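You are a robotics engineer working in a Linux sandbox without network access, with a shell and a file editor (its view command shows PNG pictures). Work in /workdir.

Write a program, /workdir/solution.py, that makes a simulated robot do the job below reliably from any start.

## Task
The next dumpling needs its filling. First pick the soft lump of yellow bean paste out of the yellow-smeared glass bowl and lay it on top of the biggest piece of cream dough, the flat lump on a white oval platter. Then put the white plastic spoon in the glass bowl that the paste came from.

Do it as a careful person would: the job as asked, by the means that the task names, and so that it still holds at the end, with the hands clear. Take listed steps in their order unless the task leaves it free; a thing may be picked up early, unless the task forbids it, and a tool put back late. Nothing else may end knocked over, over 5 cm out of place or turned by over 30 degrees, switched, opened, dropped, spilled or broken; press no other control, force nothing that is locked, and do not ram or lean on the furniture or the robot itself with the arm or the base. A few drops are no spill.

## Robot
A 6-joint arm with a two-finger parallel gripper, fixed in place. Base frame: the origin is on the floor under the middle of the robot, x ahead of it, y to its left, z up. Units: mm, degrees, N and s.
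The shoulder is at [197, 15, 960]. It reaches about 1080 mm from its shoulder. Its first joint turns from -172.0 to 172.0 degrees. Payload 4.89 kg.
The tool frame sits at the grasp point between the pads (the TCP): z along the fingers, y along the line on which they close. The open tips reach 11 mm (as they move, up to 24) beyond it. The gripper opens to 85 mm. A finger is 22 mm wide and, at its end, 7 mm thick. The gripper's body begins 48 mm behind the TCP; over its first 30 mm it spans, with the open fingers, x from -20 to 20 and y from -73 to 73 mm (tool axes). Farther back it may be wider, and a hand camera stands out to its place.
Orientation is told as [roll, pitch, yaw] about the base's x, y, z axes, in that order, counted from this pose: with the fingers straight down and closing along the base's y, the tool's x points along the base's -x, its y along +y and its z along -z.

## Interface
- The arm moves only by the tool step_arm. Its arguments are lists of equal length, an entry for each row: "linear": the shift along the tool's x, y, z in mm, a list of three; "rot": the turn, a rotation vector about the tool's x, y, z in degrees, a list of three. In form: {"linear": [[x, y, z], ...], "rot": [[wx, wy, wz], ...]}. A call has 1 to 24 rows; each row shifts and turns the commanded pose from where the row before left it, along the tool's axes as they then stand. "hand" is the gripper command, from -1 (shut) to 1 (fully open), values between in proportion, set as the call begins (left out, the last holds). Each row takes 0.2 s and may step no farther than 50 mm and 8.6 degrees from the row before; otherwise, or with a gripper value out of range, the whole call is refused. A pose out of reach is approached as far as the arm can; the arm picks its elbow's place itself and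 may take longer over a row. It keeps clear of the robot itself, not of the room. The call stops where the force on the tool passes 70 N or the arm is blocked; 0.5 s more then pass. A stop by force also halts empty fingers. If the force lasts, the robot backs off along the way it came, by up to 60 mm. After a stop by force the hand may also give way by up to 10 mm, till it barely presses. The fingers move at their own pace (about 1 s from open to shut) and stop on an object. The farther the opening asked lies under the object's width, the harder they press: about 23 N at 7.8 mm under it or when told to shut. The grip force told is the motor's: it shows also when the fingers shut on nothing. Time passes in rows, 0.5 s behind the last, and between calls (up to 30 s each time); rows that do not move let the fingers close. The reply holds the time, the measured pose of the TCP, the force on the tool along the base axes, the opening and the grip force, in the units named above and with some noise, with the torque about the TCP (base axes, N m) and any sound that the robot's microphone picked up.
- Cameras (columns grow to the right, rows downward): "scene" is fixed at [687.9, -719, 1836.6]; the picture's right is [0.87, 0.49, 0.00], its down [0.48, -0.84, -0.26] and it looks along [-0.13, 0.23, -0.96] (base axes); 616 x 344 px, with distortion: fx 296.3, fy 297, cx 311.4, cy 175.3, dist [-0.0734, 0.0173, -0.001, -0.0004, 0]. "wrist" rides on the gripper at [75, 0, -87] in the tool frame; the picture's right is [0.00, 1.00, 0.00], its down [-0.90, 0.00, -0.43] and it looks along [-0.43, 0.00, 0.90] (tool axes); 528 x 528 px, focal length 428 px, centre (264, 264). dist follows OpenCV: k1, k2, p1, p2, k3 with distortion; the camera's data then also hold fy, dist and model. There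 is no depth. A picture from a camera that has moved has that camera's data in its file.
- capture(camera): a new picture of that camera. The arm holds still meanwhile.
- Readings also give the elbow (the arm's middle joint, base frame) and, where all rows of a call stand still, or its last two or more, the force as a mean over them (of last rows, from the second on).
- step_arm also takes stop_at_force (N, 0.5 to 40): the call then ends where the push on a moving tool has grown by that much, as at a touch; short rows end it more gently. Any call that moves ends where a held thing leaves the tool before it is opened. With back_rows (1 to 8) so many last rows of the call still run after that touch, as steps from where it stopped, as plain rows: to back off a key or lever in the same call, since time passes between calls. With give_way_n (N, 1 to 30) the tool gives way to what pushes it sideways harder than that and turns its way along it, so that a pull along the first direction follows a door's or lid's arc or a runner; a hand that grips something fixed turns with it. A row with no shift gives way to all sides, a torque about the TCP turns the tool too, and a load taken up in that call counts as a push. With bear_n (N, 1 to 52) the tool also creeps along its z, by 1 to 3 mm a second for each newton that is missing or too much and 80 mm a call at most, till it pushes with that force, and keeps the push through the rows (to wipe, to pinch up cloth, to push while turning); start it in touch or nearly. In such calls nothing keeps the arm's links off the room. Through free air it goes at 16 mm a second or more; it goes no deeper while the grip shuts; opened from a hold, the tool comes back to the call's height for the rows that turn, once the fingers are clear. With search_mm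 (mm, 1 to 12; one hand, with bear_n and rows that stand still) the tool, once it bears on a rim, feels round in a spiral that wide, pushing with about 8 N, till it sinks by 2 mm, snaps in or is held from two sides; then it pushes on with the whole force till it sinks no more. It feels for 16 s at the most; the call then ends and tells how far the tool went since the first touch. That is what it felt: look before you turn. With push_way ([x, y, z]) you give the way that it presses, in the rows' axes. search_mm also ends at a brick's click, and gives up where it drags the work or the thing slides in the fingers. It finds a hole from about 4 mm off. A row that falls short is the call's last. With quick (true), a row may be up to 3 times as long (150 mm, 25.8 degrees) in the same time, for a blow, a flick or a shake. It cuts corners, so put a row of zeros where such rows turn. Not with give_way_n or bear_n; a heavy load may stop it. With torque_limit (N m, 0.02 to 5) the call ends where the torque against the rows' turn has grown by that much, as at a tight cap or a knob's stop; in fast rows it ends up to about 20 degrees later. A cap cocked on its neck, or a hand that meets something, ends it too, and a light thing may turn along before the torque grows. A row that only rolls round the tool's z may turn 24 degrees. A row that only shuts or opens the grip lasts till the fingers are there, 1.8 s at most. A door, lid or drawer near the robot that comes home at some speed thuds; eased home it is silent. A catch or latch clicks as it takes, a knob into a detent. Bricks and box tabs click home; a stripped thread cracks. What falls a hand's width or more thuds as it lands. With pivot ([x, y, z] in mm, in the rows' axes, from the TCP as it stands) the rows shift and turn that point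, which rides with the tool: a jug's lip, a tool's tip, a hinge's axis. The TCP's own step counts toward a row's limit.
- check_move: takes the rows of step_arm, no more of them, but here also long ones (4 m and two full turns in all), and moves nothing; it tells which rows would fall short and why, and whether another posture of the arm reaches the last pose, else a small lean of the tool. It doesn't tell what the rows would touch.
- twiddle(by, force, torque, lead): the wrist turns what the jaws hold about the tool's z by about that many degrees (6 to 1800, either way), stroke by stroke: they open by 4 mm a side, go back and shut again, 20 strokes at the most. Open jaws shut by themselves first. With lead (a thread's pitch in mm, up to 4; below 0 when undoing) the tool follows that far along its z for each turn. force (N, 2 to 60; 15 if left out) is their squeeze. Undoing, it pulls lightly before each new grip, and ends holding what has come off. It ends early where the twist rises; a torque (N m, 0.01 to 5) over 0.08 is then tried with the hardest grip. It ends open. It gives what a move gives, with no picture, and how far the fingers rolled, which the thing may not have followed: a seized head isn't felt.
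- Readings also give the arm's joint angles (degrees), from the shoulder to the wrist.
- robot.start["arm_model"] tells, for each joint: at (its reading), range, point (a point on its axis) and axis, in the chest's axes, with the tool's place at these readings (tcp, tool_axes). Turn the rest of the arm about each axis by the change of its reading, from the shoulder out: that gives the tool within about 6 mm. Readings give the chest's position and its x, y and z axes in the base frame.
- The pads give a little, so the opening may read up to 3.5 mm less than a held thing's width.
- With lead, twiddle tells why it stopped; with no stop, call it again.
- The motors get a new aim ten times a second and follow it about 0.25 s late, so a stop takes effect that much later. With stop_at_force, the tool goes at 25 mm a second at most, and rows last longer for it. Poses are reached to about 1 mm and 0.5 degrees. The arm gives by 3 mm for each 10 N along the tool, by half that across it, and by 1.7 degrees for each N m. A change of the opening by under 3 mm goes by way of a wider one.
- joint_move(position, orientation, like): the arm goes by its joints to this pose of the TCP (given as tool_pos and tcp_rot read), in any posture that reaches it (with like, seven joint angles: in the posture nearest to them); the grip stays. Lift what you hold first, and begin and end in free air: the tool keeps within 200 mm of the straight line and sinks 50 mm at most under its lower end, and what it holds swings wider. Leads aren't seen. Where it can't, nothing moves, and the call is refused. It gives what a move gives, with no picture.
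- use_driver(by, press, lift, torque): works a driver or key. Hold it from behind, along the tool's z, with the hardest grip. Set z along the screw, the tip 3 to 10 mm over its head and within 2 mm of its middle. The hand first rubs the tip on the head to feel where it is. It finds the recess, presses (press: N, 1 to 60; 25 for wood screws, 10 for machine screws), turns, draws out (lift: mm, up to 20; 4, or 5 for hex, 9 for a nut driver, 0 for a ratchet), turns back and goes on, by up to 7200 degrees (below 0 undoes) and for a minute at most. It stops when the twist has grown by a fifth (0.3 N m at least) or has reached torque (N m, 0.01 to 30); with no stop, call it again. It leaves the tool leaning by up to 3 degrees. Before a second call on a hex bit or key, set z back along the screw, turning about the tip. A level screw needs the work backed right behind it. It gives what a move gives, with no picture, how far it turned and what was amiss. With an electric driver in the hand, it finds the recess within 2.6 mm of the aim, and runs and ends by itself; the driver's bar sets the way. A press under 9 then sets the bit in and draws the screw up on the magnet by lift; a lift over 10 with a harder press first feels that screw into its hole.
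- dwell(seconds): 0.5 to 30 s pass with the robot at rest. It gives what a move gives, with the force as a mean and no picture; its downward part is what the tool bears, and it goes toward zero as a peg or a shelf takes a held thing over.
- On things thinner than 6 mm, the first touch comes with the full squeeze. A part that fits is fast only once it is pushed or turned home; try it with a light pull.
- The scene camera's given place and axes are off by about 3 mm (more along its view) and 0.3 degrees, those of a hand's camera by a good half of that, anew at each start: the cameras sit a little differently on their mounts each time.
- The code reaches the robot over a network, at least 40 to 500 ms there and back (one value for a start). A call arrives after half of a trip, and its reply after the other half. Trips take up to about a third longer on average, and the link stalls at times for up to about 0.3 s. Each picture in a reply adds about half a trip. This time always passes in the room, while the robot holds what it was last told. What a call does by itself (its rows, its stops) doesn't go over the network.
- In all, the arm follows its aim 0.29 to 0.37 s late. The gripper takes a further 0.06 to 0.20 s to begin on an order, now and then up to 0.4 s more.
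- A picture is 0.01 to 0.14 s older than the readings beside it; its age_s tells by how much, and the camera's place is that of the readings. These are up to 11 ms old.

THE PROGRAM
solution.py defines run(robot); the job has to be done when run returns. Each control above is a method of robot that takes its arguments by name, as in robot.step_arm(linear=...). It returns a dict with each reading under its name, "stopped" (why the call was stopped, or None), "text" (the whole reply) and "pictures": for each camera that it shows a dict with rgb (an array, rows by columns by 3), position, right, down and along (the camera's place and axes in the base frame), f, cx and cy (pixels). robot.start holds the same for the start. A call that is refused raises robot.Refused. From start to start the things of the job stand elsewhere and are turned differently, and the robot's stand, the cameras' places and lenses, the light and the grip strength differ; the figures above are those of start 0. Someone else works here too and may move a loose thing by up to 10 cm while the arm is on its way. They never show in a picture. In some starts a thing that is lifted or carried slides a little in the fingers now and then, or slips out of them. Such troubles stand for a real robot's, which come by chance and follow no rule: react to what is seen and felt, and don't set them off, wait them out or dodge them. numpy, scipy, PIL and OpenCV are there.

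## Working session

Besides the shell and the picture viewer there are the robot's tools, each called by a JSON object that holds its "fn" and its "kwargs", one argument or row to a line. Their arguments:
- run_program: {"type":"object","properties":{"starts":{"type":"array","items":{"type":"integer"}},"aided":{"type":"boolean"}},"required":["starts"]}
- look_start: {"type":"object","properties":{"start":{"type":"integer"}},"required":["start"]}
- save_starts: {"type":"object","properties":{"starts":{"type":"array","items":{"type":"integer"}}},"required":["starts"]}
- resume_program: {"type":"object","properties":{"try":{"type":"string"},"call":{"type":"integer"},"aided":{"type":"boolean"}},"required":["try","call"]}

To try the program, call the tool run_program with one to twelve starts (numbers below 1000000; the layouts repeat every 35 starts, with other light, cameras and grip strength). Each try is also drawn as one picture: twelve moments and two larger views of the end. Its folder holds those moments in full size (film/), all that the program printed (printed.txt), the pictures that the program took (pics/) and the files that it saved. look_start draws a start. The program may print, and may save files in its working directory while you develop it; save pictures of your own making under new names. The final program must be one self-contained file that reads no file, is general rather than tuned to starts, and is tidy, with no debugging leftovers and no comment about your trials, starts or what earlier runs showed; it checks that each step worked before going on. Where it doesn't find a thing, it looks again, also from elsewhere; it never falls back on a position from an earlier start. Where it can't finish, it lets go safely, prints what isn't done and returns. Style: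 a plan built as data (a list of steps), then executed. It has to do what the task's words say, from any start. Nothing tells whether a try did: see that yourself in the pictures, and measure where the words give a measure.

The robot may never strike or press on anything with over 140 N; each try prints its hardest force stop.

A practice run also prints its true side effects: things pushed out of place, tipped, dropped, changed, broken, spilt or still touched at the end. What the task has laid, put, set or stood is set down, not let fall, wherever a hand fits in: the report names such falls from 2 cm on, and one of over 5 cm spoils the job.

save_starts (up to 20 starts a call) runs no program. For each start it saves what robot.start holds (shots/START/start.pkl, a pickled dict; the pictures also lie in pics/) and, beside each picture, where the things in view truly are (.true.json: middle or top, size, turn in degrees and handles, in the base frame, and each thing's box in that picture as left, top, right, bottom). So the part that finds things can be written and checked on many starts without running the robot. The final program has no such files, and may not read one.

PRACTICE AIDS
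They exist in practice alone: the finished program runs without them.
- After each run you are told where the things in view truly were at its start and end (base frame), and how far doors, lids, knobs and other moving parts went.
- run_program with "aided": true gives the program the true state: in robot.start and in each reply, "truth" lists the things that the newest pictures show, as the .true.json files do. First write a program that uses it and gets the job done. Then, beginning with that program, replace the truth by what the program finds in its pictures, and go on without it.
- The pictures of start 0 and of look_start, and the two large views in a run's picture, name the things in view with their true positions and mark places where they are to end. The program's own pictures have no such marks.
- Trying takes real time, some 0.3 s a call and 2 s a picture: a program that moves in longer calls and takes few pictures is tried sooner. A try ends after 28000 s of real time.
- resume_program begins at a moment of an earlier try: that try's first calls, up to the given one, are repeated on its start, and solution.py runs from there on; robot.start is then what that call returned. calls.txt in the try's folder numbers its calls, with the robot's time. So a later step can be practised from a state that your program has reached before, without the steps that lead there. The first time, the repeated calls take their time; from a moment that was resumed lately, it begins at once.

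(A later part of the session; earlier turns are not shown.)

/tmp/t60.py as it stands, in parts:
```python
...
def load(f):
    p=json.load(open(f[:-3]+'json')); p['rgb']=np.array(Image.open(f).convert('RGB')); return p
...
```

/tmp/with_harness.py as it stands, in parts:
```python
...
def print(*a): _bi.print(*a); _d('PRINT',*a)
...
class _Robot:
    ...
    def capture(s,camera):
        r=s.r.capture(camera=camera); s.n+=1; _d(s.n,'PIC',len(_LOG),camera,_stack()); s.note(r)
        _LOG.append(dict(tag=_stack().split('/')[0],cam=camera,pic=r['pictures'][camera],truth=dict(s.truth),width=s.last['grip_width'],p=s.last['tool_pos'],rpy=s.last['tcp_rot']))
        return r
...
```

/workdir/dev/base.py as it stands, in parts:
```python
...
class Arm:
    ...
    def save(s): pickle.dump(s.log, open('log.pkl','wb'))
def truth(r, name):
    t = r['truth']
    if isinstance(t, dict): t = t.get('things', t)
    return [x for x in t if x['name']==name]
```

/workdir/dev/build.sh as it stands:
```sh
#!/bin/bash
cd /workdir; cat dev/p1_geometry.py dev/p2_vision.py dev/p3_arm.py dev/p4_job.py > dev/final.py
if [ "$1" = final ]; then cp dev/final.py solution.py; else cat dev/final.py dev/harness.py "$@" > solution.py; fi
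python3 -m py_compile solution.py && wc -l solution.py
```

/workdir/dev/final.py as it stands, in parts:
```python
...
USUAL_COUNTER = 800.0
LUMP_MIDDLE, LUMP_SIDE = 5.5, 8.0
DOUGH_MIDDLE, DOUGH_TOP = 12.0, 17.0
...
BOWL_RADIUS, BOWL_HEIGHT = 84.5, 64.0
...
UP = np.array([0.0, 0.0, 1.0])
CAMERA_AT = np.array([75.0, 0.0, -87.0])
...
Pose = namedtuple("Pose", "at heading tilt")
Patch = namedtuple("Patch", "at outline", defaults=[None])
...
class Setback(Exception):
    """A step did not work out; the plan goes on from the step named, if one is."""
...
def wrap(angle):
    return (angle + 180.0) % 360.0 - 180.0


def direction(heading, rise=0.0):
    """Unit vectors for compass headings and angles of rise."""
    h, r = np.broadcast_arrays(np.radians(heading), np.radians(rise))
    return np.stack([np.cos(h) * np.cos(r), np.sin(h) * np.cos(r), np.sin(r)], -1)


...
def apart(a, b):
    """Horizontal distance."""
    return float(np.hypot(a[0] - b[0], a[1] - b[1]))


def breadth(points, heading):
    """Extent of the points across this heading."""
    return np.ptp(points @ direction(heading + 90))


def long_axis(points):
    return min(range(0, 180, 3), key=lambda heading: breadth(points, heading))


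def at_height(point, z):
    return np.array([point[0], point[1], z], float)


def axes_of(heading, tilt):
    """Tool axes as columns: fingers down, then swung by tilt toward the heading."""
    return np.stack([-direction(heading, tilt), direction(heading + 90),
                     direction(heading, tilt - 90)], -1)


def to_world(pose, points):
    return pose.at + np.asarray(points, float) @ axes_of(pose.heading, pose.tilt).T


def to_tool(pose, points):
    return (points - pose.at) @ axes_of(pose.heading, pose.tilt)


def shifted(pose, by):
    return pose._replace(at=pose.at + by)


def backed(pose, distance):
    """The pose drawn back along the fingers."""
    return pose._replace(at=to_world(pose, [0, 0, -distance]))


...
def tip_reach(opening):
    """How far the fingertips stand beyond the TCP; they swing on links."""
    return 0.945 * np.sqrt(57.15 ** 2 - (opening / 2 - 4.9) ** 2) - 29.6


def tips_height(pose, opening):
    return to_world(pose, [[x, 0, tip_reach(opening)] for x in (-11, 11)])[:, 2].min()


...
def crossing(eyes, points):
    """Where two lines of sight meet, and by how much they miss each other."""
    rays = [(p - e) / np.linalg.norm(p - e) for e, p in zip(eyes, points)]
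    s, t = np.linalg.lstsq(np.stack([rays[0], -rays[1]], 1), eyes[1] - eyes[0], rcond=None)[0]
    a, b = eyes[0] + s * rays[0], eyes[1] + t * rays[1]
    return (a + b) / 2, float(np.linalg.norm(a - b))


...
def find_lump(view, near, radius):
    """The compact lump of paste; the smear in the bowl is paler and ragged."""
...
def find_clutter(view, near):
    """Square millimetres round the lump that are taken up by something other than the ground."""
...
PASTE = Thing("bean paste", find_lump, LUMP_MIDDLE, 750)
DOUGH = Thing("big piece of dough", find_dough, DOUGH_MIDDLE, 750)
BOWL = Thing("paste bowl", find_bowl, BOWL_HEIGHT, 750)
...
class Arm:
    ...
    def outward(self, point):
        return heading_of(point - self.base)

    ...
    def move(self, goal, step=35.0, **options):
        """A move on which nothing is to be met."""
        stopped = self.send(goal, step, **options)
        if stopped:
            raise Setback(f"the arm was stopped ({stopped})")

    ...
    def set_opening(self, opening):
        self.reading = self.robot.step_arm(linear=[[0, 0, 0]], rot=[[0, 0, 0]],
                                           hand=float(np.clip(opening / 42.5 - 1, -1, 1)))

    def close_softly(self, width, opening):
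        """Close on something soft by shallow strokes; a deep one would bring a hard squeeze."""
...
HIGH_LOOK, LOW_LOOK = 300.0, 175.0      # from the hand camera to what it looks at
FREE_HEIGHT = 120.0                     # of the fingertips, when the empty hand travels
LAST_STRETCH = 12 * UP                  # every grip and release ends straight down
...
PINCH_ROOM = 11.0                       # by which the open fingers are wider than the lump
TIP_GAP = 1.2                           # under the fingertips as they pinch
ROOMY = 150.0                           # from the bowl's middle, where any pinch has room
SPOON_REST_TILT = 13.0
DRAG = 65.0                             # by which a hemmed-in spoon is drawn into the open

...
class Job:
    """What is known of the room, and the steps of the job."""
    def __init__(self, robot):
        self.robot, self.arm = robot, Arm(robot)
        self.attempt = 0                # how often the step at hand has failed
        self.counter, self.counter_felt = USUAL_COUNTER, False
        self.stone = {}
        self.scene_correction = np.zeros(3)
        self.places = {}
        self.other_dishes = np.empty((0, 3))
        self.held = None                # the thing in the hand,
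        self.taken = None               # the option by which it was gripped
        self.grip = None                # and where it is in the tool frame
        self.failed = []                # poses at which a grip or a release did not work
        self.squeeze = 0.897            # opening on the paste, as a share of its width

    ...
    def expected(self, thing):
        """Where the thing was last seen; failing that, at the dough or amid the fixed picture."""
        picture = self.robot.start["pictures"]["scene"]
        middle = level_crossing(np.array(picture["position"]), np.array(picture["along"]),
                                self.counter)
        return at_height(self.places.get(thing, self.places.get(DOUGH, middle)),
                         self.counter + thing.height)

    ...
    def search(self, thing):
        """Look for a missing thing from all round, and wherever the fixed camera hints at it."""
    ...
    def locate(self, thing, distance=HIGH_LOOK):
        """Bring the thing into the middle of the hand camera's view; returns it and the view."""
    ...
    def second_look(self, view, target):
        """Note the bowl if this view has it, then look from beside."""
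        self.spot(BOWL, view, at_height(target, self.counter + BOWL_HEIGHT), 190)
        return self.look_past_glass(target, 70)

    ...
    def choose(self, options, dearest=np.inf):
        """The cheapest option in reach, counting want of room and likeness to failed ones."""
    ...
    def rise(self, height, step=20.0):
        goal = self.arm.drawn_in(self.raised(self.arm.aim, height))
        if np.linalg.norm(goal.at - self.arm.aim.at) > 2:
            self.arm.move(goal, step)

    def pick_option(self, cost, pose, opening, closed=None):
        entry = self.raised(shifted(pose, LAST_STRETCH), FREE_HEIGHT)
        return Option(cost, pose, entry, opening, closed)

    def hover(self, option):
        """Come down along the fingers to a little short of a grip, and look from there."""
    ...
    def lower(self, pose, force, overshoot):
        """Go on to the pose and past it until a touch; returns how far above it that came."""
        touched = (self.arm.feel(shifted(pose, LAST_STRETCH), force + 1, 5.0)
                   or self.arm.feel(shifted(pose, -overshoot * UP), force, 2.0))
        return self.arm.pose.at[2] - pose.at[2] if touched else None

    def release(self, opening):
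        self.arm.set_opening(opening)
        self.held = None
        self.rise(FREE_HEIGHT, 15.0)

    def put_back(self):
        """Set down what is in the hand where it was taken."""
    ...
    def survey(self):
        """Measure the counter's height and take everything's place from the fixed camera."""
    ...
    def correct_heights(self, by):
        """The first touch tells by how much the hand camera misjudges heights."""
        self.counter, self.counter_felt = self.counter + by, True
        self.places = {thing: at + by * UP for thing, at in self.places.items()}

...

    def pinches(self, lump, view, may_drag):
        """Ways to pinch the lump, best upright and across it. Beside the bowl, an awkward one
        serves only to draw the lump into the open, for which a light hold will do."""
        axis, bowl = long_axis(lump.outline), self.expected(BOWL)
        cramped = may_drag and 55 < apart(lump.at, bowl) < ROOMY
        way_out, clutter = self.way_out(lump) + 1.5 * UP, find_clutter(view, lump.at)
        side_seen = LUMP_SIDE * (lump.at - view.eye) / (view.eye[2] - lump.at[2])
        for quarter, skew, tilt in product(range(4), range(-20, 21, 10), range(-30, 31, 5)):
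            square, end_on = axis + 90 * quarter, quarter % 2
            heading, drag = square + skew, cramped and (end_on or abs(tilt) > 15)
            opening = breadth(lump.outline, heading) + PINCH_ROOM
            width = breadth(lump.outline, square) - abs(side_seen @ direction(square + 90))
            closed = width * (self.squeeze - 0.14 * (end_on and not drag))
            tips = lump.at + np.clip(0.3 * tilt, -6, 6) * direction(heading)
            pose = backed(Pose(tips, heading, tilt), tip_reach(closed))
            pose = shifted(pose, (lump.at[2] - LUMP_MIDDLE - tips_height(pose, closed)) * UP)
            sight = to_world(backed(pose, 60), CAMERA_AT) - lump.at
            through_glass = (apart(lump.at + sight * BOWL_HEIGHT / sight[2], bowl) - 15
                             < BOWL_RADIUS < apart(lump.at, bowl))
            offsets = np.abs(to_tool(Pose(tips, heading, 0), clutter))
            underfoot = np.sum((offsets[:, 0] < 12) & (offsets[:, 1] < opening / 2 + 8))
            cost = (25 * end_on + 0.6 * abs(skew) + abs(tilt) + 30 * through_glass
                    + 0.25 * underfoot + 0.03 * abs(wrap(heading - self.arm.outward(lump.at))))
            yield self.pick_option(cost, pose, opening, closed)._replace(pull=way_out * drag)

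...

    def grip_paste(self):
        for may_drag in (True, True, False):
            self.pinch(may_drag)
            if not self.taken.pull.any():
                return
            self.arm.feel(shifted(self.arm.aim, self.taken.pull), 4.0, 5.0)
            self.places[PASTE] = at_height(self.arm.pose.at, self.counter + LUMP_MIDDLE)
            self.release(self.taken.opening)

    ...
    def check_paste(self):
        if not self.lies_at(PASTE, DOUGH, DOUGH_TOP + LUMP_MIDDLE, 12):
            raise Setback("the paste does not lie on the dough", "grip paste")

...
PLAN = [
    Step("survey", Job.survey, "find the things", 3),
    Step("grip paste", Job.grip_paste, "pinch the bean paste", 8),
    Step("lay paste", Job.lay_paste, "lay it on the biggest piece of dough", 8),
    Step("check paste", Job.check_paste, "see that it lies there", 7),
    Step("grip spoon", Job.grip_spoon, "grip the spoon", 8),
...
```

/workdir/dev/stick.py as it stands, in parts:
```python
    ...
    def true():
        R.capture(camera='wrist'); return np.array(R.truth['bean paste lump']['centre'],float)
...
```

View /tmp/a.png

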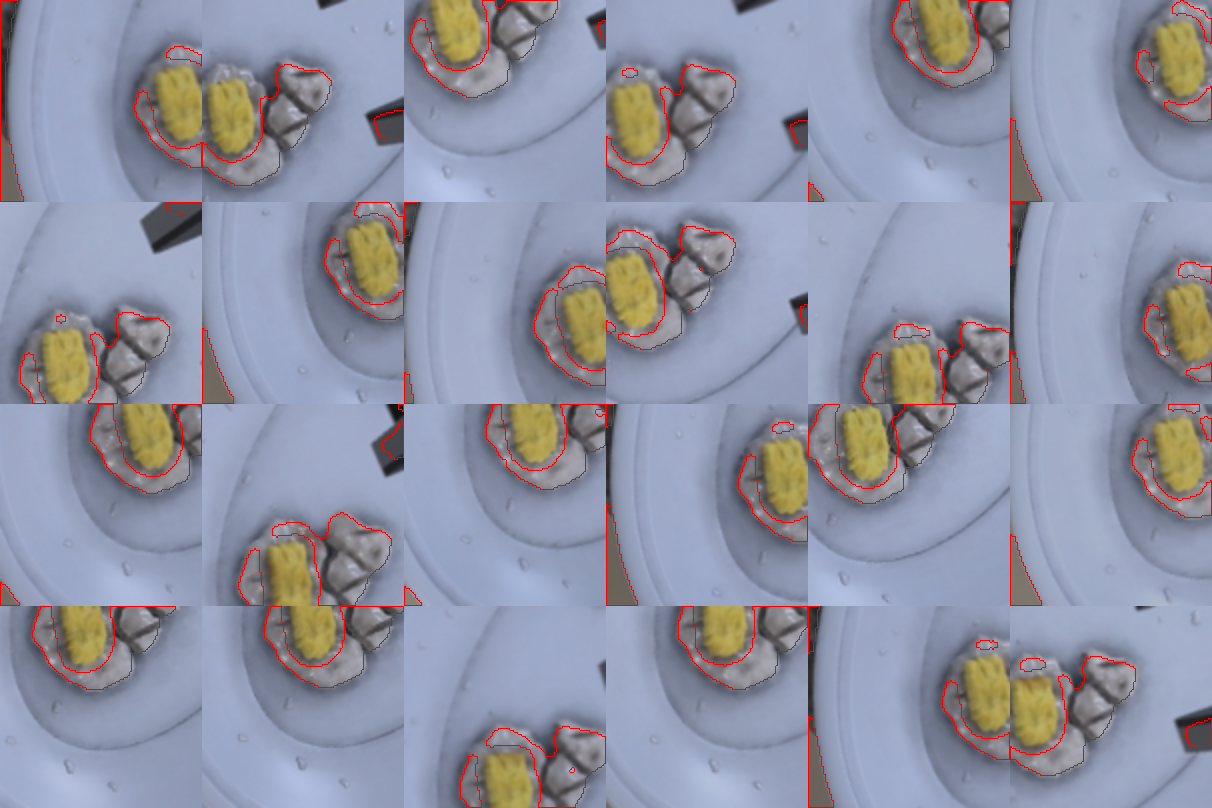

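```bash
cd /workdir; cp dev/p4_job.py dev/p4_job.bak; python3 - <<'EOF'
import re
p='/workdir/dev/p4_job.py'; s=open(p).read()
def rep(a,b):
    global s
    assert s.count(a)==1,(s.count(a),a); s=s.replace(a,b)
rep('''ROOMY = 150.0                           # from the bowl's middle, where any pinch has room
''','''ROOMY = 150.0                           # from the bowl's middle, where any pinch has room
DOUGH_SPREAD = 65.0                     # from the big piece's middle, past the small ones
''')
rep('''        self.counter, self.counter_felt = USUAL_COUNTER, False
''','''        self.counter, self.counter_felt = USUAL_COUNTER, False
        self.height_correction = 0.0
''')
rep('''        self.arm.set_opening(opening)
        self.held = None
''','''        self.arm.set_opening(opening)
        if self.held is PASTE:          # slowly, lest a clinging lump be flung aside
            self.arm.move(backed(self.arm.aim, 30), 1.4)
        self.held = None
''')
rep('''        self.counter, self.counter_felt = self.counter + by, True
''','''        self.counter, self.counter_felt, self.height_correction = self.counter + by, True, by
''')
a=s.index('    def pinches('); b=s.index('    def grip_paste(')
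s=s[:a]+'''    def is_on_dough(self, at):
        high = at[2] + self.height_correction > self.counter + DOUGH_TOP - 1
        return high and apart(at, self.expected(DOUGH)) < DOUGH_SPREAD

    def underfoot(self, view, at):
        """Points round the lump, and the cost of a fingertip on each. Dough would stick to it."""
        clutter, dough = find_clutter(view, at), self.expected(DOUGH)
        if self.is_on_dough(at):
            return clutter, np.zeros(len(clutter))
        points = np.concatenate([clutter, dough + 20 * direction(np.arange(0, 360, 2))])
        return points, np.where(np.hypot(*(points - dough).T[:2]) < DOUGH_SPREAD, 3.0, 0.2)

    def pinches(self, lump, view, may_drag):
        """Ways to pinch the lump, best upright and across it. Beside the bowl, an awkward one
        serves only to draw the lump into the open, for which a light hold will do."""
        axis, bowl = long_axis(lump.outline), self.expected(BOWL)
        cramped = may_drag and 55 < apart(lump.at, bowl) < ROOMY
        by_dough = apart(lump.at, self.expected(DOUGH)) < DOUGH_SPREAD + 35
        way_out = self.way_out(lump) + 1.5 * UP
        clutter, tolls = self.underfoot(view, lump.at)
        side_seen = LUMP_SIDE * (lump.at - view.eye) / (view.eye[2] - lump.at[2])
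        for quarter, skew, tilt, slide in product(range(4), range(-20, 21, 10), range(-30, 31, 5),
                                                  range(-9, 10, 3) if by_dough else [0]):
            square, end_on = axis + 90 * quarter, quarter % 2
            heading, drag = square + skew, cramped and (end_on or abs(tilt) > 15)
            opening = breadth(lump.outline, heading) + PINCH_ROOM
            width = breadth(lump.outline, square) - abs(side_seen @ direction(square + 90))
            closed = width * (self.squeeze - 0.14 * (end_on and not drag))
            tips = lump.at + (np.clip(0.3 * tilt, -6, 6) + slide) * direction(heading)
            pose = backed(Pose(tips, heading, tilt), tip_reach(closed))
            pose = shifted(pose, (lump.at[2] - LUMP_MIDDLE - tips_height(pose, closed)) * UP)
            sight = to_world(backed(pose, 60), CAMERA_AT) - lump.at
            through_glass = (apart(lump.at + sight * BOWL_HEIGHT / sight[2], bowl) - 15
                             < BOWL_RADIUS < apart(lump.at, bowl))
            gaps = np.abs(to_tool(Pose(tips, heading, 0), clutter))[:, :2] - [11, opening / 2 + 7.5]
            cost = (25 * end_on + 0.6 * abs(skew) + abs(tilt) + 2 * abs(slide) + 30 * through_glass
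                    + tolls @ np.clip(1 - gaps.max(1) / 6, 0, 1) ** 2
                    + 0.03 * abs(wrap(heading - self.arm.outward(lump.at))))
            yield self.pick_option(cost, pose, opening, closed)._replace(pull=way_out * drag)

    def floor_beside(self, at, pose):
        """The height of what the lump lies on: felt with the fingertips, unless it is dough."""
        if self.is_on_dough(at):
            self.arm.move(shifted(pose, LAST_STRETCH), 5.0)
            return self.counter + DOUGH_TOP
        touch = self.lower(pose, 2.5, 15)
        if touch is None or touch > 11:
            self.failed.append(pose)
            raise Setback("the fingertips did not come down beside the paste")
        floor = tips_height(self.arm.pose, self.arm.opening)
        if not self.counter_felt:
            self.correct_heights(floor - max(at[2] - LUMP_MIDDLE - 1.5, self.counter))
        return floor

    def pinch(self, may_drag):
        self.rise(FREE_HEIGHT)
        lump, view = self.locate(PASTE)
        other_view = self.second_look(view, lump.at)
        other = find_lump(other_view, lump.at, 25)
        if not other:
            raise Setback("the paste is no longer where it was")
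        at, miss = crossing([view.eye, other_view.eye], [lump.at, other.at])
        if miss > 5 or not -12 < at[2] - self.counter < 45:
            raise Setback("the two views of the paste disagree")
        self.places[PASTE] = at

        option = self.choose(self.pinches(Patch(at, lump.outline), view, may_drag))
        lump = find_lump(self.hover(option), at, 10)
        if not lump:
            raise Setback("the paste is no longer where it was")
        correction = np.clip(lump.at - at, -4, 4)       # the bowl's rim may cut off part of it
        floor = self.floor_beside(at, shifted(option.pose, correction))
        lift = floor + TIP_GAP - tips_height(self.arm.aim, option.closed)
        self.arm.move(shifted(self.arm.aim, lift * UP), 3.0)
        self.arm.close_softly(option.opening - PINCH_ROOM, option.closed)
        self.held, self.taken = PASTE, option._replace(pose=self.arm.aim)
        self.grip = to_tool(self.arm.pose, at_height(at + correction, floor + LUMP_MIDDLE))

'''+s[b:]
rep("DOUGH_TOP + LUMP_MIDDLE, 12):","DOUGH_TOP + LUMP_MIDDLE, 14):")
open(p,'w').write(s)
EOF
cat > dev/mislay.py <<'EOF'

# practice only: the first lays go wide of the dough's middle
_locate=Job.locate; _n=[0]; MISLAY=3
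def _locate2(self,thing,distance=HIGH_LOOK):
    found,view=_locate(self,thing,distance)
    if thing is DOUGH and self.held is PASTE and _n[0]<MISLAY:
        _n[0]+=1
        rs=np.random.default_rng(int(abs(sum(self.robot.start['tool_pos'])*10))+_n[0])
        off=rs.uniform(18,48)*direction(rs.uniform(0,360)); print('MISLAY',off)
        found=Patch(found.at+off,np.outer(np.arange(-10,11),direction(rs.uniform(0,180))))
    return found,view
_locate2.__name__='locate'; Job.locate=_locate2
del PLAN[4:]
EOF
dev/build.sh dev/mislay.py; awk 'length>100' dev/final.py; python3 /tmp/t54.py
```

```text
1274 solution.py
070_start12   cost 43 heading 225 (axis 135) tilt 15 open 47.4 closed 30.0 pull [40. 29.  2.] rel -9 402
070_start82   cost 54 heading 229 (axis 129) tilt 20 open 47.3 closed 30.3 pull [41. 29.  2.] rel -14 402
064_start47   cost 43 heading 225 (axis 135) tilt 15 open 47.1 closed 29.6 pull [40. 30.  2.] rel -8 402
070_start148  cost 28 heading 222 (axis 132) tilt 0 open 47.6 closed 30.1 pull [30. 26.  2.] rel -1 406
069_start43   cost 28 heading 222 (axis 132) tilt 0 open 47.6 closed 30.1 pull [31. 26.  2.] rel -2 406
070_start19   cost 28 heading 295 (axis 135) tilt 15 open 35.7 closed 18.8 pull [-0.  0.  0.] rel 65 405
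063_start5    cost 23 heading 289 (axis 129) tilt 10 open 37.4 closed 18.6 pull [0. 0. 0.] rel -109 402
064_start25   cost 11 heading 305 (axis 135) tilt 5 open 33.2 closed 19.1 pull [0. 0. 0.] rel -125 405
064_start20   cost 59 heading 239 (axis 129) tilt 20 open 46.3 closed 30.8 pull [-43.  55.   2.] rel 69 406
065_start125  cost 58 heading 225 (axis 135) tilt 30 open 47.1 closed 30.4 pull [-28.  59.   2.] rel 70 406
064_start24   cost 28 heading 222 (axis 132) tilt 0 open 46.9 closed 30.4 pull [43. 13.  2.] rel -25 406
064_start7    cost 28 heading 225 (axis 135) tilt 0 open 47.1 closed 30.5 pull [36. 17.  2.] rel -20 407
064_start14   cost 39 heading 215 (axis 135) tilt 5 open 47.1 closed 30.2 pull [54. 10.  2.] rel -24 405
063_start15   cost 27 heading 42 (axis 132) tilt 0 open 47.6 closed 31.0 pull [17. 30.  2.] rel -162 406
064_start45   cost 44 heading 209 (axis 129) tilt 10 open 46.5 closed 30.2 pull [59. 12.  2.] rel -17 403
064_start1    cost 5 heading 312 (axis 132) tilt -5 open 32.2 closed 18.8 pull [0. 0. 0.] rel -132 405
```

{"fn": "run_program", "kwargs": {
  "starts": [1,2,3,4,6,9],
  "aided": true
}}

```text
start 1: the program ran to its end; ended at 319 s after 183 calls; force stops 0; side effects: none; picture: runs/076_start1/film.png
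truly, at the start (base frame, mm): bean paste lump middle [635.0, -524.0, 805.0]; dough lump middle [642.0, -242.0, 810.0]; plastic spoon middle [753.0, -263.0, 823.0], turned -174.0 degrees; glass paste bowl middle [523.0, -620.0, 832.0], turned -140.0 degrees; dough piece middle [670.0, -245.0, 811.0]; dough piece middle [678.0, -263.0, 811.0]; oval platter middle [687.0, -288.0, 818.0], turned -150.0 degrees; leaf shred middle [476.0, -424.0, 801.0]; leaf shred middle [482.0, -433.0, 801.0]; untied leaf parcel middle [704.0, -375.0, 811.0]; untied leaf parcel middle [736.0, -345.0, 810.0]
truly, at the end (base frame, mm): bean paste lump middle [599.0, -222.0, 816.0]; dough lump middle [636.0, -239.0, 810.0]; plastic spoon middle [747.0, -259.0, 823.0], turned -173.0 degrees; glass paste bowl middle [523.0, -620.0, 832.0], turned -140.0 degrees; dough piece middle [664.0, -242.0, 811.0]; dough piece middle [672.0, -260.0, 811.0]; oval platter middle [681.0, -285.0, 818.0], turned -150.0 degrees; untied leaf parcel middle [699.0, -371.0, 811.0]; untied leaf parcel middle [730.0, -341.0, 810.0]; rice bowl middle [943.0, -417.0, 826.0], turned -135.0 degrees
truly, parts that move: top island drawer unit drawer slides from 0 (shut) to 475 (open) mm: 0 at the start, 0 to 0 on the way, 0 at the end; second island drawer unit drawer slides from 0 (shut) to 475 (open) mm: 0 at the start, 0 to 0 on the way, 0 at the end
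MISLAY [-21.4 -19.7   0. ]
check paste: the paste does not lie on the dough
lay paste: the bean paste is not in the hand
check paste: the paste does not lie on the dough
lay paste: the bean paste is not in the hand
check paste: the paste does not lie on the dough
lay paste: the bean paste is not in the hand
check paste: the paste does not lie on the dough
MISLAY [  1.  -19.2   0. ]
check paste: the paste does not lie on the dough
MISLAY [-35.6  22.    0. ]
check paste: the paste does not lie on the dough
lay paste: the bean paste is not in the hand
check paste: the paste does not lie on the dough
Not done: pinch the bean paste; lay it on the biggest piece of dough; see that it lies there

start 2: the program ran to its end; ended at 276 s after 158 calls; force stops 0; side effects: none; picture: runs/076_start2/film.png
truly, at the start (base frame, mm): bean paste lump middle [777.0, -524.0, 805.0]; dough lump middle [783.0, -242.0, 810.0]; plastic spoon middle [894.0, -263.0, 823.0], turned -174.0 degrees; glass paste bowl middle [697.0, -717.0, 832.0], turned -106.0 degrees
truly, at the end (base frame, mm): bean paste lump middle [744.0, -227.0, 812.0]; dough lump middle [775.0, -238.0, 810.0]; plastic spoon middle [887.0, -258.0, 823.0], turned -173.0 degrees; glass paste bowl middle [697.0, -717.0, 832.0], turned -106.0 degrees; dough piece middle [803.0, -240.0, 811.0]; dough piece middle [812.0, -258.0, 811.0]; oval platter middle [821.0, -282.0, 818.0], turned -150.0 degrees; untied leaf parcel middle [869.0, -339.0, 810.0]; untied leaf parcel middle [838.0, -368.0, 811.0]; rice bowl middle [1084.0, -417.0, 826.0], turned -135.0 degrees; tied leaf parcel middle [1125.0, -150.0, 810.0]; tied leaf parcel middle [1135.0, -182.0, 813.0]; leaf tie middle [1154.0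, -225.0, 817.0]; glass oil bowl middle [1027.0, -544.0, 832.0], turned -135.0 degrees; tied leaf parcel middle [1162.0, -153.0, 810.0]; leaf shred middle [1084.0, -510.0, 801.0]
truly, parts that move: top island drawer unit drawer slides from 0 (shut) to 475 (open) mm: 0 at the start, 0 to 0 on the way, 0 at the end; second island drawer unit drawer slides from 0 (shut) to 475 (open) mm: 0 at the start, 0 to 0 on the way, 0 at the end
MISLAY [-36.1  18.2   0. ]
check paste: the paste does not lie on the dough
grip paste: the fingertips did not come down beside the paste
grip paste: the fingertips did not come down beside the paste
lay paste: the bean paste is not in the hand
check paste: the paste does not lie on the dough
grip paste: the fingertips did not come down beside the paste
grip paste: the fingertips did not come down beside the paste
grip paste: the fingertips did not come down beside the paste
grip paste: the fingertips did not come down beside the paste
lay paste: the bean paste is not in the hand
check paste: the paste does not lie on the dough
grip paste: the fingertips did not come down beside the paste
grip paste: the fingertips did not come down beside the paste
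Not done: pinch the bean paste; lay it on the biggest piece of dough; see that it lies there

start 3: the program ran to its end; ended at 195 s after 110 calls; force stops 0; side effects: none; picture: runs/076_start3/film.png
truly, at the start (base frame, mm): bean paste lump middle [706.0, -524.0, 805.0]; dough lump middle [712.0, -242.0, 810.0]; plastic spoon middle [824.0, -263.0, 823.0], turned -174.0 degrees; glass paste bowl middle [678.0, -727.0, 832.0], turned -45.0 degrees
truly, at the end (base frame, mm): bean paste lump middle [708.0, -246.0, 821.0]; dough lump middle [712.0, -242.0, 810.0]; plastic spoon middle [824.0, -263.0, 823.0], turned -174.0 degrees; glass paste bowl middle [678.0, -727.0, 832.0], turned -45.0 degrees; dough piece middle [741.0, -245.0, 811.0]; dough piece middle [749.0, -263.0, 811.0]; oval platter middle [758.0, -287.0, 818.0], turned -150.0 degrees; untied leaf parcel middle [806.0, -345.0, 810.0]; untied leaf parcel middle [775.0, -374.0, 811.0]; rice bowl middle [1013.0, -417.0, 826.0], turned -135.0 degrees; tied leaf parcel middle [1054.0, -150.0, 810.0]; tied leaf parcel middle [1064.0, -182.0, 813.0]; leaf tie middle [1083.0, -225.0, 817.0]; glass oil bowl middle [956.0, -544.0, 832.0], turned -135.0 degrees
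truly, parts that move: top island drawer unit drawer slides from 0 (shut) to 475 (open) mm: 0 at the start, 0 to 0 on the way, 0 at the end; second island drawer unit drawer slides from 0 (shut) to 475 (open) mm: 0 at the start, 0 to 0 on the way, 0 at the end; third island drawer unit drawer slides from 0 (shut) to 475 (open) mm: 0 at the start, 0 to 0 on the way, 0 at the end
MISLAY [-22.   -3.7   0. ]
check paste: the paste does not lie on the dough
MISLAY [12.2 18.8  0. ]
lay paste: the bean paste is not in the hand
check paste: the paste does not lie on the dough
MISLAY [21.2  2.8  0. ]
check paste: the paste does not lie on the dough
Done: the paste lies on the dough and the spoon in the paste bowl.

start 4: the program ran to its end; ended at 315 s after 145 calls; force stops 0; side effects: none; picture: runs/076_start4/film.png
truly, at the start (base frame, mm): bean paste lump middle [741.0, -489.0, 805.0]; dough lump middle [748.0, -207.0, 810.0]; plastic spoon middle [859.0, -227.0, 823.0], turned -174.0 degrees; glass paste bowl middle [677.0, -679.0, 832.0], turned -88.0 degrees; leaf shred middle [583.0, -388.0, 801.0]; leaf shred middle [588.0, -397.0, 801.0]; dinner plate middle [368.0, -749.0, 812.0], turned -135.0 degrees
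truly, at the end (base frame, mm): bean paste lump middle [746.0, -207.0, 822.0]; dough lump middle [748.0, -207.0, 810.0]; plastic spoon middle [859.0, -227.0, 823.0], turned -174.0 degrees; glass paste bowl middle [677.0, -679.0, 832.0], turned -88.0 degrees; dough piece middle [776.0, -209.0, 811.0]; dough piece middle [784.0, -227.0, 811.0]; oval platter middle [793.0, -252.0, 818.0], turned -150.0 degrees; untied leaf parcel middle [842.0, -309.0, 810.0]; untied leaf parcel middle [810.0, -339.0, 811.0]; rice bowl middle [1049.0, -381.0, 826.0], turned -135.0 degrees; glass oil bowl middle [992.0, -508.0, 832.0], turned -135.0 degrees
truly, parts that move: top island drawer unit drawer slides from 0 (shut) to 475 (open) mm: 0 at the start, 0 to 0 on the way, 0 at the end
MISLAY [-16.5 -44.9   0. ]
check paste: the paste does not lie on the dough
MISLAY [ -7.4 -31.2   0. ]
check paste: the paste does not lie on the dough
MISLAY [ -7.8 -25.5   0. ]
lay paste: the bean paste is not in the hand
check paste: the paste does not lie on the dough
lay paste: the paste hung loosely from the fingertips
Done: the paste lies on the dough and the spoon in the paste bowl.

start 6: the program ran to its end; ended at 286 s after 167 calls; force stops 0; side effects: none; picture: runs/076_start6/film.png
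truly, at the start (base frame, mm): bean paste lump middle [671.0, -560.0, 805.0]; dough lump middle [677.0, -277.0, 810.0]; plastic spoon middle [788.0, -298.0, 823.0], turned -174.0 degrees; glass paste bowl middle [541.0, -689.0, 832.0], turned -142.0 degrees; dinner plate middle [297.0, -820.0, 812.0], turned -135.0 degrees; tongs middle [135.0, -962.0, 815.0], turned -43.0 degrees
truly, at the end (base frame, mm): bean paste lump middle [631.0, -283.0, 818.0]; dough lump middle [669.0, -280.0, 810.0]; plastic spoon middle [781.0, -302.0, 823.0], turned -175.0 degrees; glass paste bowl middle [541.0, -689.0, 832.0], turned -142.0 degrees; dough piece middle [698.0, -283.0, 811.0]; dough piece middle [706.0, -301.0, 811.0]; oval platter middle [715.0, -326.0, 818.0], turned -151.0 degrees; untied leaf parcel middle [732.0, -412.0, 811.0]; untied leaf parcel middle [763.0, -383.0, 810.0]; rice bowl middle [978.0, -452.0, 826.0], turned -135.0 degrees
truly, parts that move: top island drawer unit drawer slides from 0 (shut) to 475 (open) mm: 0 at the start, 0 to 0 on the way, 0 at the end; second island drawer unit drawer slides from 0 (shut) to 475 (open) mm: 0 at the start, 0 to 0 on the way, 0 at the end
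MISLAY [ 18.9 -17.2   0. ]
check paste: the paste does not lie on the dough
lay paste: the bean paste is not in the hand
check paste: the paste does not lie on the dough
MISLAY [-43.6  -5.3   0. ]
check paste: the paste does not lie on the dough
lay paste: the bean paste is not in the hand
check paste: the paste does not lie on the dough
lay paste: the bean paste is not in the hand
check paste: the paste does not lie on the dough
lay paste: the bean paste is not in the hand
check paste: the paste does not lie on the dough
lay paste: the bean paste is not in the hand
check paste: the paste does not lie on the dough
Not done: pinch the bean paste; lay it on the biggest piece of dough; see that it lies there

start 9: the program ran to its end; ended at 346 s after 209 calls; force stops 0; side effects: none; picture: runs/076_start9/film.png
truly, at the start (base frame, mm): bean paste lump middle [741.0, -560.0, 805.0]; dough lump middle [748.0, -277.0, 810.0]; plastic spoon middle [859.0, -298.0, 823.0], turned -174.0 degrees; glass paste bowl middle [658.0, -753.0, 832.0], turned -56.0 degrees; leaf shred middle [582.0, -459.0, 801.0]
truly, at the end (base frame, mm): bean paste lump middle [709.0, -307.0, 816.0]; dough lump middle [745.0, -278.0, 810.0]; plastic spoon middle [857.0, -298.0, 823.0], turned -173.0 degrees; glass paste bowl middle [658.0, -753.0, 832.0], turned -56.0 degrees; dough piece middle [774.0, -281.0, 811.0]; dough piece middle [782.0, -299.0, 811.0]; oval platter middle [791.0, -323.0, 818.0], turned -150.0 degrees; untied leaf parcel middle [809.0, -410.0, 811.0]; untied leaf parcel middle [840.0, -380.0, 810.0]; rice bowl middle [1049.0, -452.0, 826.0], turned -135.0 degrees; glass oil bowl middle [992.0, -579.0, 832.0], turned -135.0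 degrees
truly, parts that move: top island drawer unit drawer slides from 0 (shut) to 475 (open) mm: 0 at the start, 0 to 0 on the way, 0 at the end; second island drawer unit drawer slides from 0 (shut) to 475 (open) mm: 0 at the start, 0 to 0 on the way, 0 at the end
MISLAY [-38.2 -27.2   0. ]
check paste: the paste does not lie on the dough
lay paste: the bean paste is not in the hand
check paste: the paste does not lie on the dough
lay paste: the bean paste is not in the hand
check paste: the paste does not lie on the dough
lay paste: the bean paste is not in the hand
check paste: the paste does not lie on the dough
lay paste: the bean paste is not in the hand
check paste: the paste does not lie on the dough
grip paste: the fingertips did not come down beside the paste
grip paste: the fingertips did not come down beside the paste
grip paste: the fingertips did not come down beside the paste
grip paste: the fingertips did not come down beside the paste
grip paste: the fingertips did not come down beside the paste
lay paste: the bean paste is not in the hand
check paste: the paste does not lie on the dough
lay paste: the bean paste is not in the hand
check paste: the paste does not lie on the dough
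Not done: pinch the bean paste; lay it on the biggest piece of dough; see that it lies there
```

```bash
cd /workdir; cat > /tmp/t61.py <<'EOF'
import sys,glob,re,numpy as np
for r in sorted(glob.glob('/workdir/runs/'+sys.argv[1]+'*')):
    print('==',r.split('/')[-1]); true=dough=None; line=''; pic=0
    for l in open(r+'/debug.txt'):
        m=re.search(r'TRUE bean paste lump (\[.*?\])',l)
        if m: true=np.array(eval(m.group(1)))
        m=re.search(r'TRUE dough lump (\[.*?\])',l)
        if m: dough=np.array(eval(m.group(1)))
        m=re.search(r'PIC (\d+)',l)
        if m: pic=m.group(1)
        m=re.search(r'crossing \(array\(\[(.*?)\]',l)
        if m:
            if line: print(line)
            line='#%s off %d,%d z%d seen %s'%(pic,*(true-dough)[:2],true[2],m.group(1).split(',')[2].strip())
        m=re.search(r'choose \(([\d.]+), \(array\(.*?\), ([-\d.]+), ([-\d.]+)\), ([\d.]+), ([\d.]+),',l)
        if m: line+=' c%s h%s t%s o%s cl%s'%(m.group(1),m.group(2),m.group(3),m.group(4),m.group(5)[:4])
        m=re.search(r'^\s+lower (-?\d+\.\d)',l)
        if m: line+=' touch '+m.group(1)
        if l.startswith('PRINT') and 'does not lie' not in l: line+=' |'+l[6:].strip().split(': ')[-1][-22:]
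    print(line)
EOF
python3 /tmp/t61.py 076
```

```text
== 076_start1
#3 off -7,-282 z805 seen 802.8 c0.2 h312.0 t0.0 o32.2 cl18.8 touch 1.7 |AY [-21.4 -19.7   0. ]
#10 off -26,-22 z815 seen 811.9 c51.0 h376.0 t0.0 o45.0 cl24.4 touch 4.3 |ste is not in the hand
#15 off -26,-22 z815 seen 814.8 c35.5 h405.0 t0.0 o42.5 cl20.8 touch 3.6 |ste is not in the hand
#20 off -24,-28 z813 seen 811.1 c42.0 h402.0 t-15.0 o41.3 cl18.5 touch 1.2 |ste is not in the hand
#25 off -23,-31 z813 seen 812.1 c32.1 h45.0 t-30.0 o34.3 cl15.9 touch -1.8 |AY [  1.  -19.2   0. ]
#32 off 1,-24 z820 seen 817.7 c0.2 h342.0 t0.0 o30.3 cl14.2 |AY [-35.6  22.    0. ]
#39 off -38,17 z817 seen 817.4 c2.6 h252.0 t0.0 o30.4 cl12.8 |ste is not in the hand |see that it lies there
== 076_start2
#3 off -6,-282 z805 seen 799.7 c5.4 h312.0 t5.0 o32.4 cl18.6 touch 5.0 |AY [-36.1  18.2   0. ]
#10 off -35,15 z816 seen 810.3 c13.6 h322.0 t0.0 o31.1 cl15.5 touch 13.4 | down beside the paste
#13 off -35,15 z816 seen 809. c21.6 h322.0 t-15.0 o32.1 cl16.1 touch 11.2 | down beside the paste
#16 off -35,15 z816 seen 811.1 c15.9 h312.0 t15.0 o30.2 cl16.2 |ste is not in the hand
#22 off -35,15 z816 seen 807.4 c34.3 h325.0 t15.0 o32.3 cl15.0 touch 14.9 | down beside the paste
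#25 off -35,15 z816 seen 807.9 c52.1 h295.0 t-25.0 o34.9 cl15.3 touch 16.6 | down beside the paste
#28 off -35,15 z816 seen 810.3 c12.3 h315.0 t0.0 o30.1 cl15.3 touch 14.3 | down beside the paste
#31 off -35,15 z816 seen 809.3 c21.5 h325.0 t-15.0 o32.0 cl15.0 touch 11.3 | down beside the paste
#34 off -35,15 z816 seen 811.1 c26.9 h405.0 t0.0 o43.5 cl21.6 |ste is not in the hand
#39 off -31,11 z812 seen 807.9 c24.3 h335.0 t0.0 o37.3 cl17.2 touch 12.5 | down beside the paste
#42 off -31,11 z812 seen 806.5 c28.6 h325.0 t-15.0 o35.0 cl17.2 touch 12.7 | down beside the paste |see that it lies there
== 076_start3
#3 off -6,-282 z805 seen 806.5 c0.4 h309.0 t0.0 o32.5 cl18.9 touch -2.0 |AY [-22.   -3.7   0. ]
#10 off -28,-1 z817 seen 816.8 c55.2 h28.0 t-20.0 o36.2 cl16.4 touch 0.6 |ISLAY [12.2 18.8  0. ] |ste is not in the hand
#17 off 20,-9 z821 seen 821.9 c1.2 h21.0 t0.0 o33.9 cl18.2 |ISLAY [21.2  2.8  0. ]
#24 off 19,0 z821 seen 822.6 c0.5 h324.0 t0.0 o30.3 cl15.7 |oon in the paste bowl.
== 076_start4
#3 off -7,-282 z805 seen 804.1 c0.3 h315.0 t0.0 o32.2 cl18.7 touch 0.4 |AY [-16.5 -44.9   0. ]
#10 off -17,-47 z812 seen 811.9 c13.8 h31.0 t0.0 o31.7 cl15.5 touch 1.9 |AY [ -7.4 -31.2   0. ]
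#17 off -7,-32 z817 seen 817.5 c2.2 h267.0 t0.0 o27.9 cl13.3 |AY [ -7.8 -25.5   0. ] |ste is not in the hand
#25 off 22,-58 z812 seen 810.5 c4.9 h3.0 t0.0 o28.5 cl14.1 touch 0.1 |ly from the fingertips
#31 off 22,-55 z813 seen 811.1 c27.4 h261.0 t0.0 o50.5 cl24.5 touch -2.8 |oon in the paste bowl.
== 076_start6
#3 off -6,-283 z805 seen 804.7 c0.3 h309.0 t0.0 o32.2 cl18.7 touch -0.4 |AY [ 18.9 -17.2   0. ]
#10 off 16,-20 z820 seen 820.5 c0.8 h0.0 t0.0 o31.0 cl17.1 |ste is not in the hand
#16 off 42,-36 z815 seen 814.9 c55.1 h297.0 t0.0 o48.1 cl25.3 touch -0.8 |AY [-43.6  -5.3   0. ] touch 5.7
#23 off -45,-7 z820 seen 819.2 c1.0 h300.0 t0.0 o29.6 cl14.7 |ste is not in the hand
#28 off -41,-4 z818 seen 815.5 c16.3 h291.0 t-15.0 o30.5 cl14.3 |ste is not in the hand
#33 off -39,-3 z817 seen 816.6 c15.9 h303.0 t15.0 o30.7 cl13.9 |ste is not in the hand
#39 off -36,-2 z817 seen 813.9 c44.3 h364.0 t0.0 o39.7 cl16.0 touch 6.9 |ste is not in the hand |see that it lies there
== 076_start9
#3 off -7,-283 z805 seen 801.9 c0.3 h312.0 t0.0 o32.1 cl18.4 touch 2.6 |AY [-38.2 -27.2   0. ] touch 2.8
#10 off -40,-29 z816 seen 814.2 c0.2 h342.0 t0.0 o29.5 cl16.3 |ste is not in the hand
#15 off -40,-29 z816 seen 814.4 c0.1 h339.0 t0.0 o30.6 cl16.4 |ste is not in the hand
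#20 off -40,-29 z816 seen 812.6 c31.0 h356.0 t-15.0 o34.2 cl15.7 touch 8.0 |ste is not in the hand
#25 off -40,-29 z816 seen 814.9 c15.0 h336.0 t15.0 o30.6 cl14.5 |ste is not in the hand
#30 off -40,-29 z816 seen 812.2 c38.6 h416.0 t-5.0 o42.2 cl16.8 touch 18.9 | down beside the paste
#33 off -40,-29 z816 seen 812.9 c47.9 h246.0 t20.0 o40.9 cl16.3 touch 16.4 | down beside the paste
#36 off -40,-29 z816 seen 811.7 c52.5 h329.0 t-25.0 o30.7 cl13.4 touch 15.1 | down beside the paste
#39 off -40,-29 z816 seen 812.7 c51.5 h406.0 t10.0 o41.1 cl16.3 touch 14.8 | down beside the paste
#42 off -40,-29 z816 seen 812.2 c22.9 h359.0 t0.0 o33.8 cl13.2 touch 12.9 | down beside the paste
#45 off -40,-29 z816 seen 813.1 c69.1 h406.0 t-30.0 o41.1 cl16.4 touch 9.3 |ste is not in the hand
#51 off -39,-30 z815 seen 811.2 c30.1 h359.0 t-15.0 o33.8 cl13.7 touch 9.6 |ste is not in the hand |see that it lies there
```

```bash
cd /workdir; cat > /tmp/crop2.py <<'EOF'
import pickle,sys,numpy as np,cv2
from PIL import Image
out=[]
for a in sys.argv[1:]:
    run,idx=a.split(':')
    L=pickle.load(open(f'/workdir/runs/{run}/log.pkl','rb'))
    for i in idx.split(','):
        im=L[int(i)]['pic']['rgb'][120:400,124:404].copy()
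        im=cv2.resize(im,(280,280),interpolation=cv2.INTER_CUBIC)
        cv2.putText(im,f"{run[4:]}:{i} w{L[int(i)]['width']}",(4,14),0,0.45,(255,0,0),1)
        out.append(im)
while len(out)%5: out.append(np.zeros_like(out[0]))
Image.fromarray(np.vstack([np.hstack(out[i:i+5]) for i in range(0,len(out),5)])).save('/tmp/a.png')
EOF
python3 /tmp/crop2.py 076_start1:9,11,12,16,17 076_start2:9,11,17,18,40 076_start9:9,11,12,21,22
```

```text
(no output)
```

View /tmp/a.png

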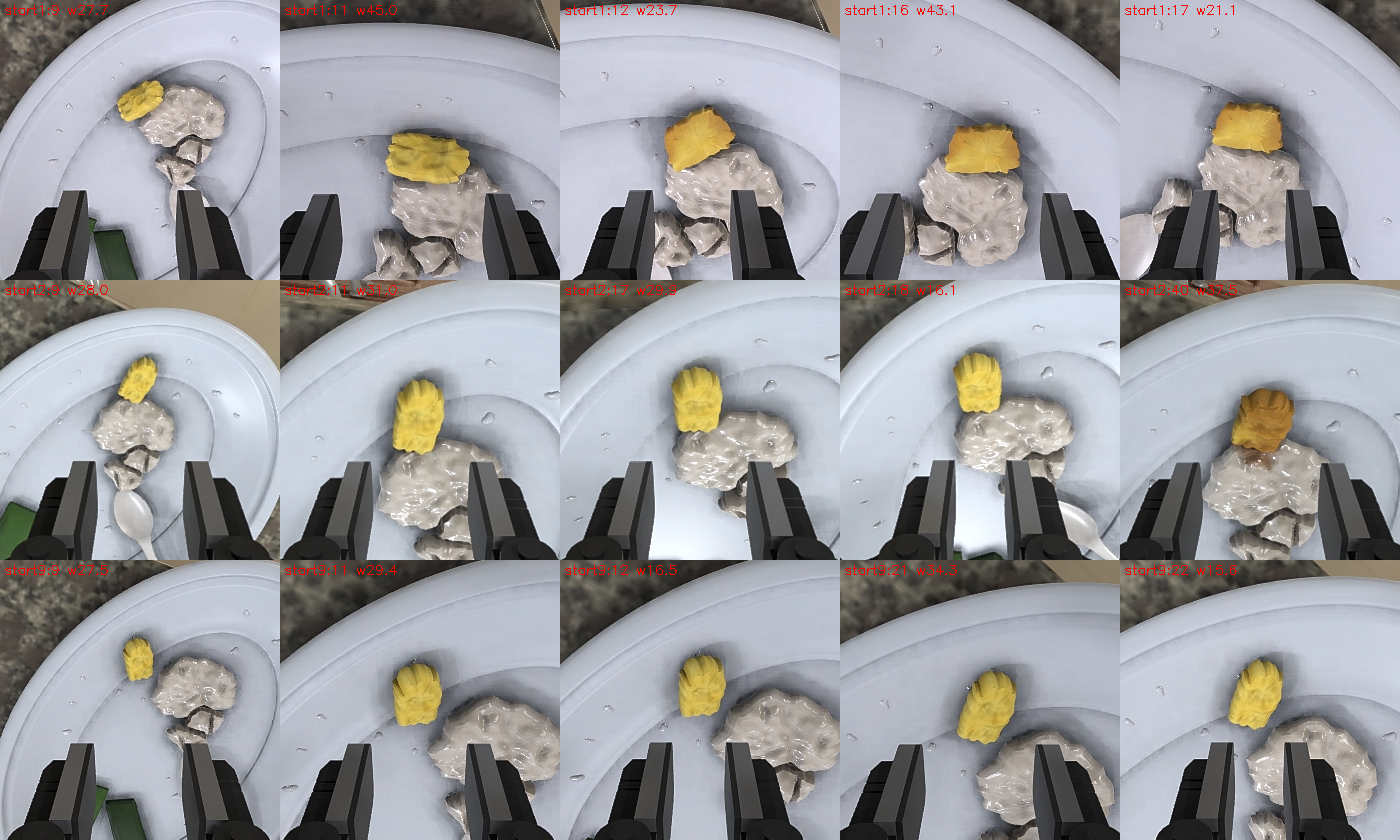

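```bash
cd /workdir; cat > dev/stick.py <<'EOF'

N=14
def run(robot):
    R=_Robot(robot); job=Job(R); job.survey(); out=[]; keep=[]
    def true():
        R.capture(camera='wrist'); return np.array(R.truth['bean paste lump']['centre'],float)
    pin=job.pinches
    for k in range(N):
        job.pinches=lambda l,v,m:(o._replace(closed=18.6) for o in pin(l,v,False) if o.opening<40)
        try: job.grip_paste()
        except Setback as e: out.append(str(e)[:20]); break
        arm=job.arm; p=arm.aim; w=arm.opening
        arm.move(shifted(p,25*UP),10.0); a=true()
        arm.move(shifted(p,1.0*UP),5.0)
        arm.set_opening(w+9); job.held=None
        arm.move(backed(arm.aim,8),1.4); m=true()
        arm.move(backed(arm.aim,22),1.4); b=true()
        job.places[PASTE]=b
        d=(b-a)@axes_of(p.heading,0); stuck=apart(a,b)>3.5 or m[2]>806.5
        out.append('w%.1f%s'%(w,' LOST' if a[2]<820 else '')+(' STUCK %.0f,%.0f z%.0f,%.0f'%(d[0],d[1],m[2],b[2]) if stuck else ''))
        if stuck: keep+=_LOG[-3:]
        if b[2]>806.5: out.append('side'); break
    print(' | '.join(out)); _pk.dump(keep,open('log.pkl','wb'))
EOF
dev/build.sh dev/stick.py
```

```text
1284 solution.py
```

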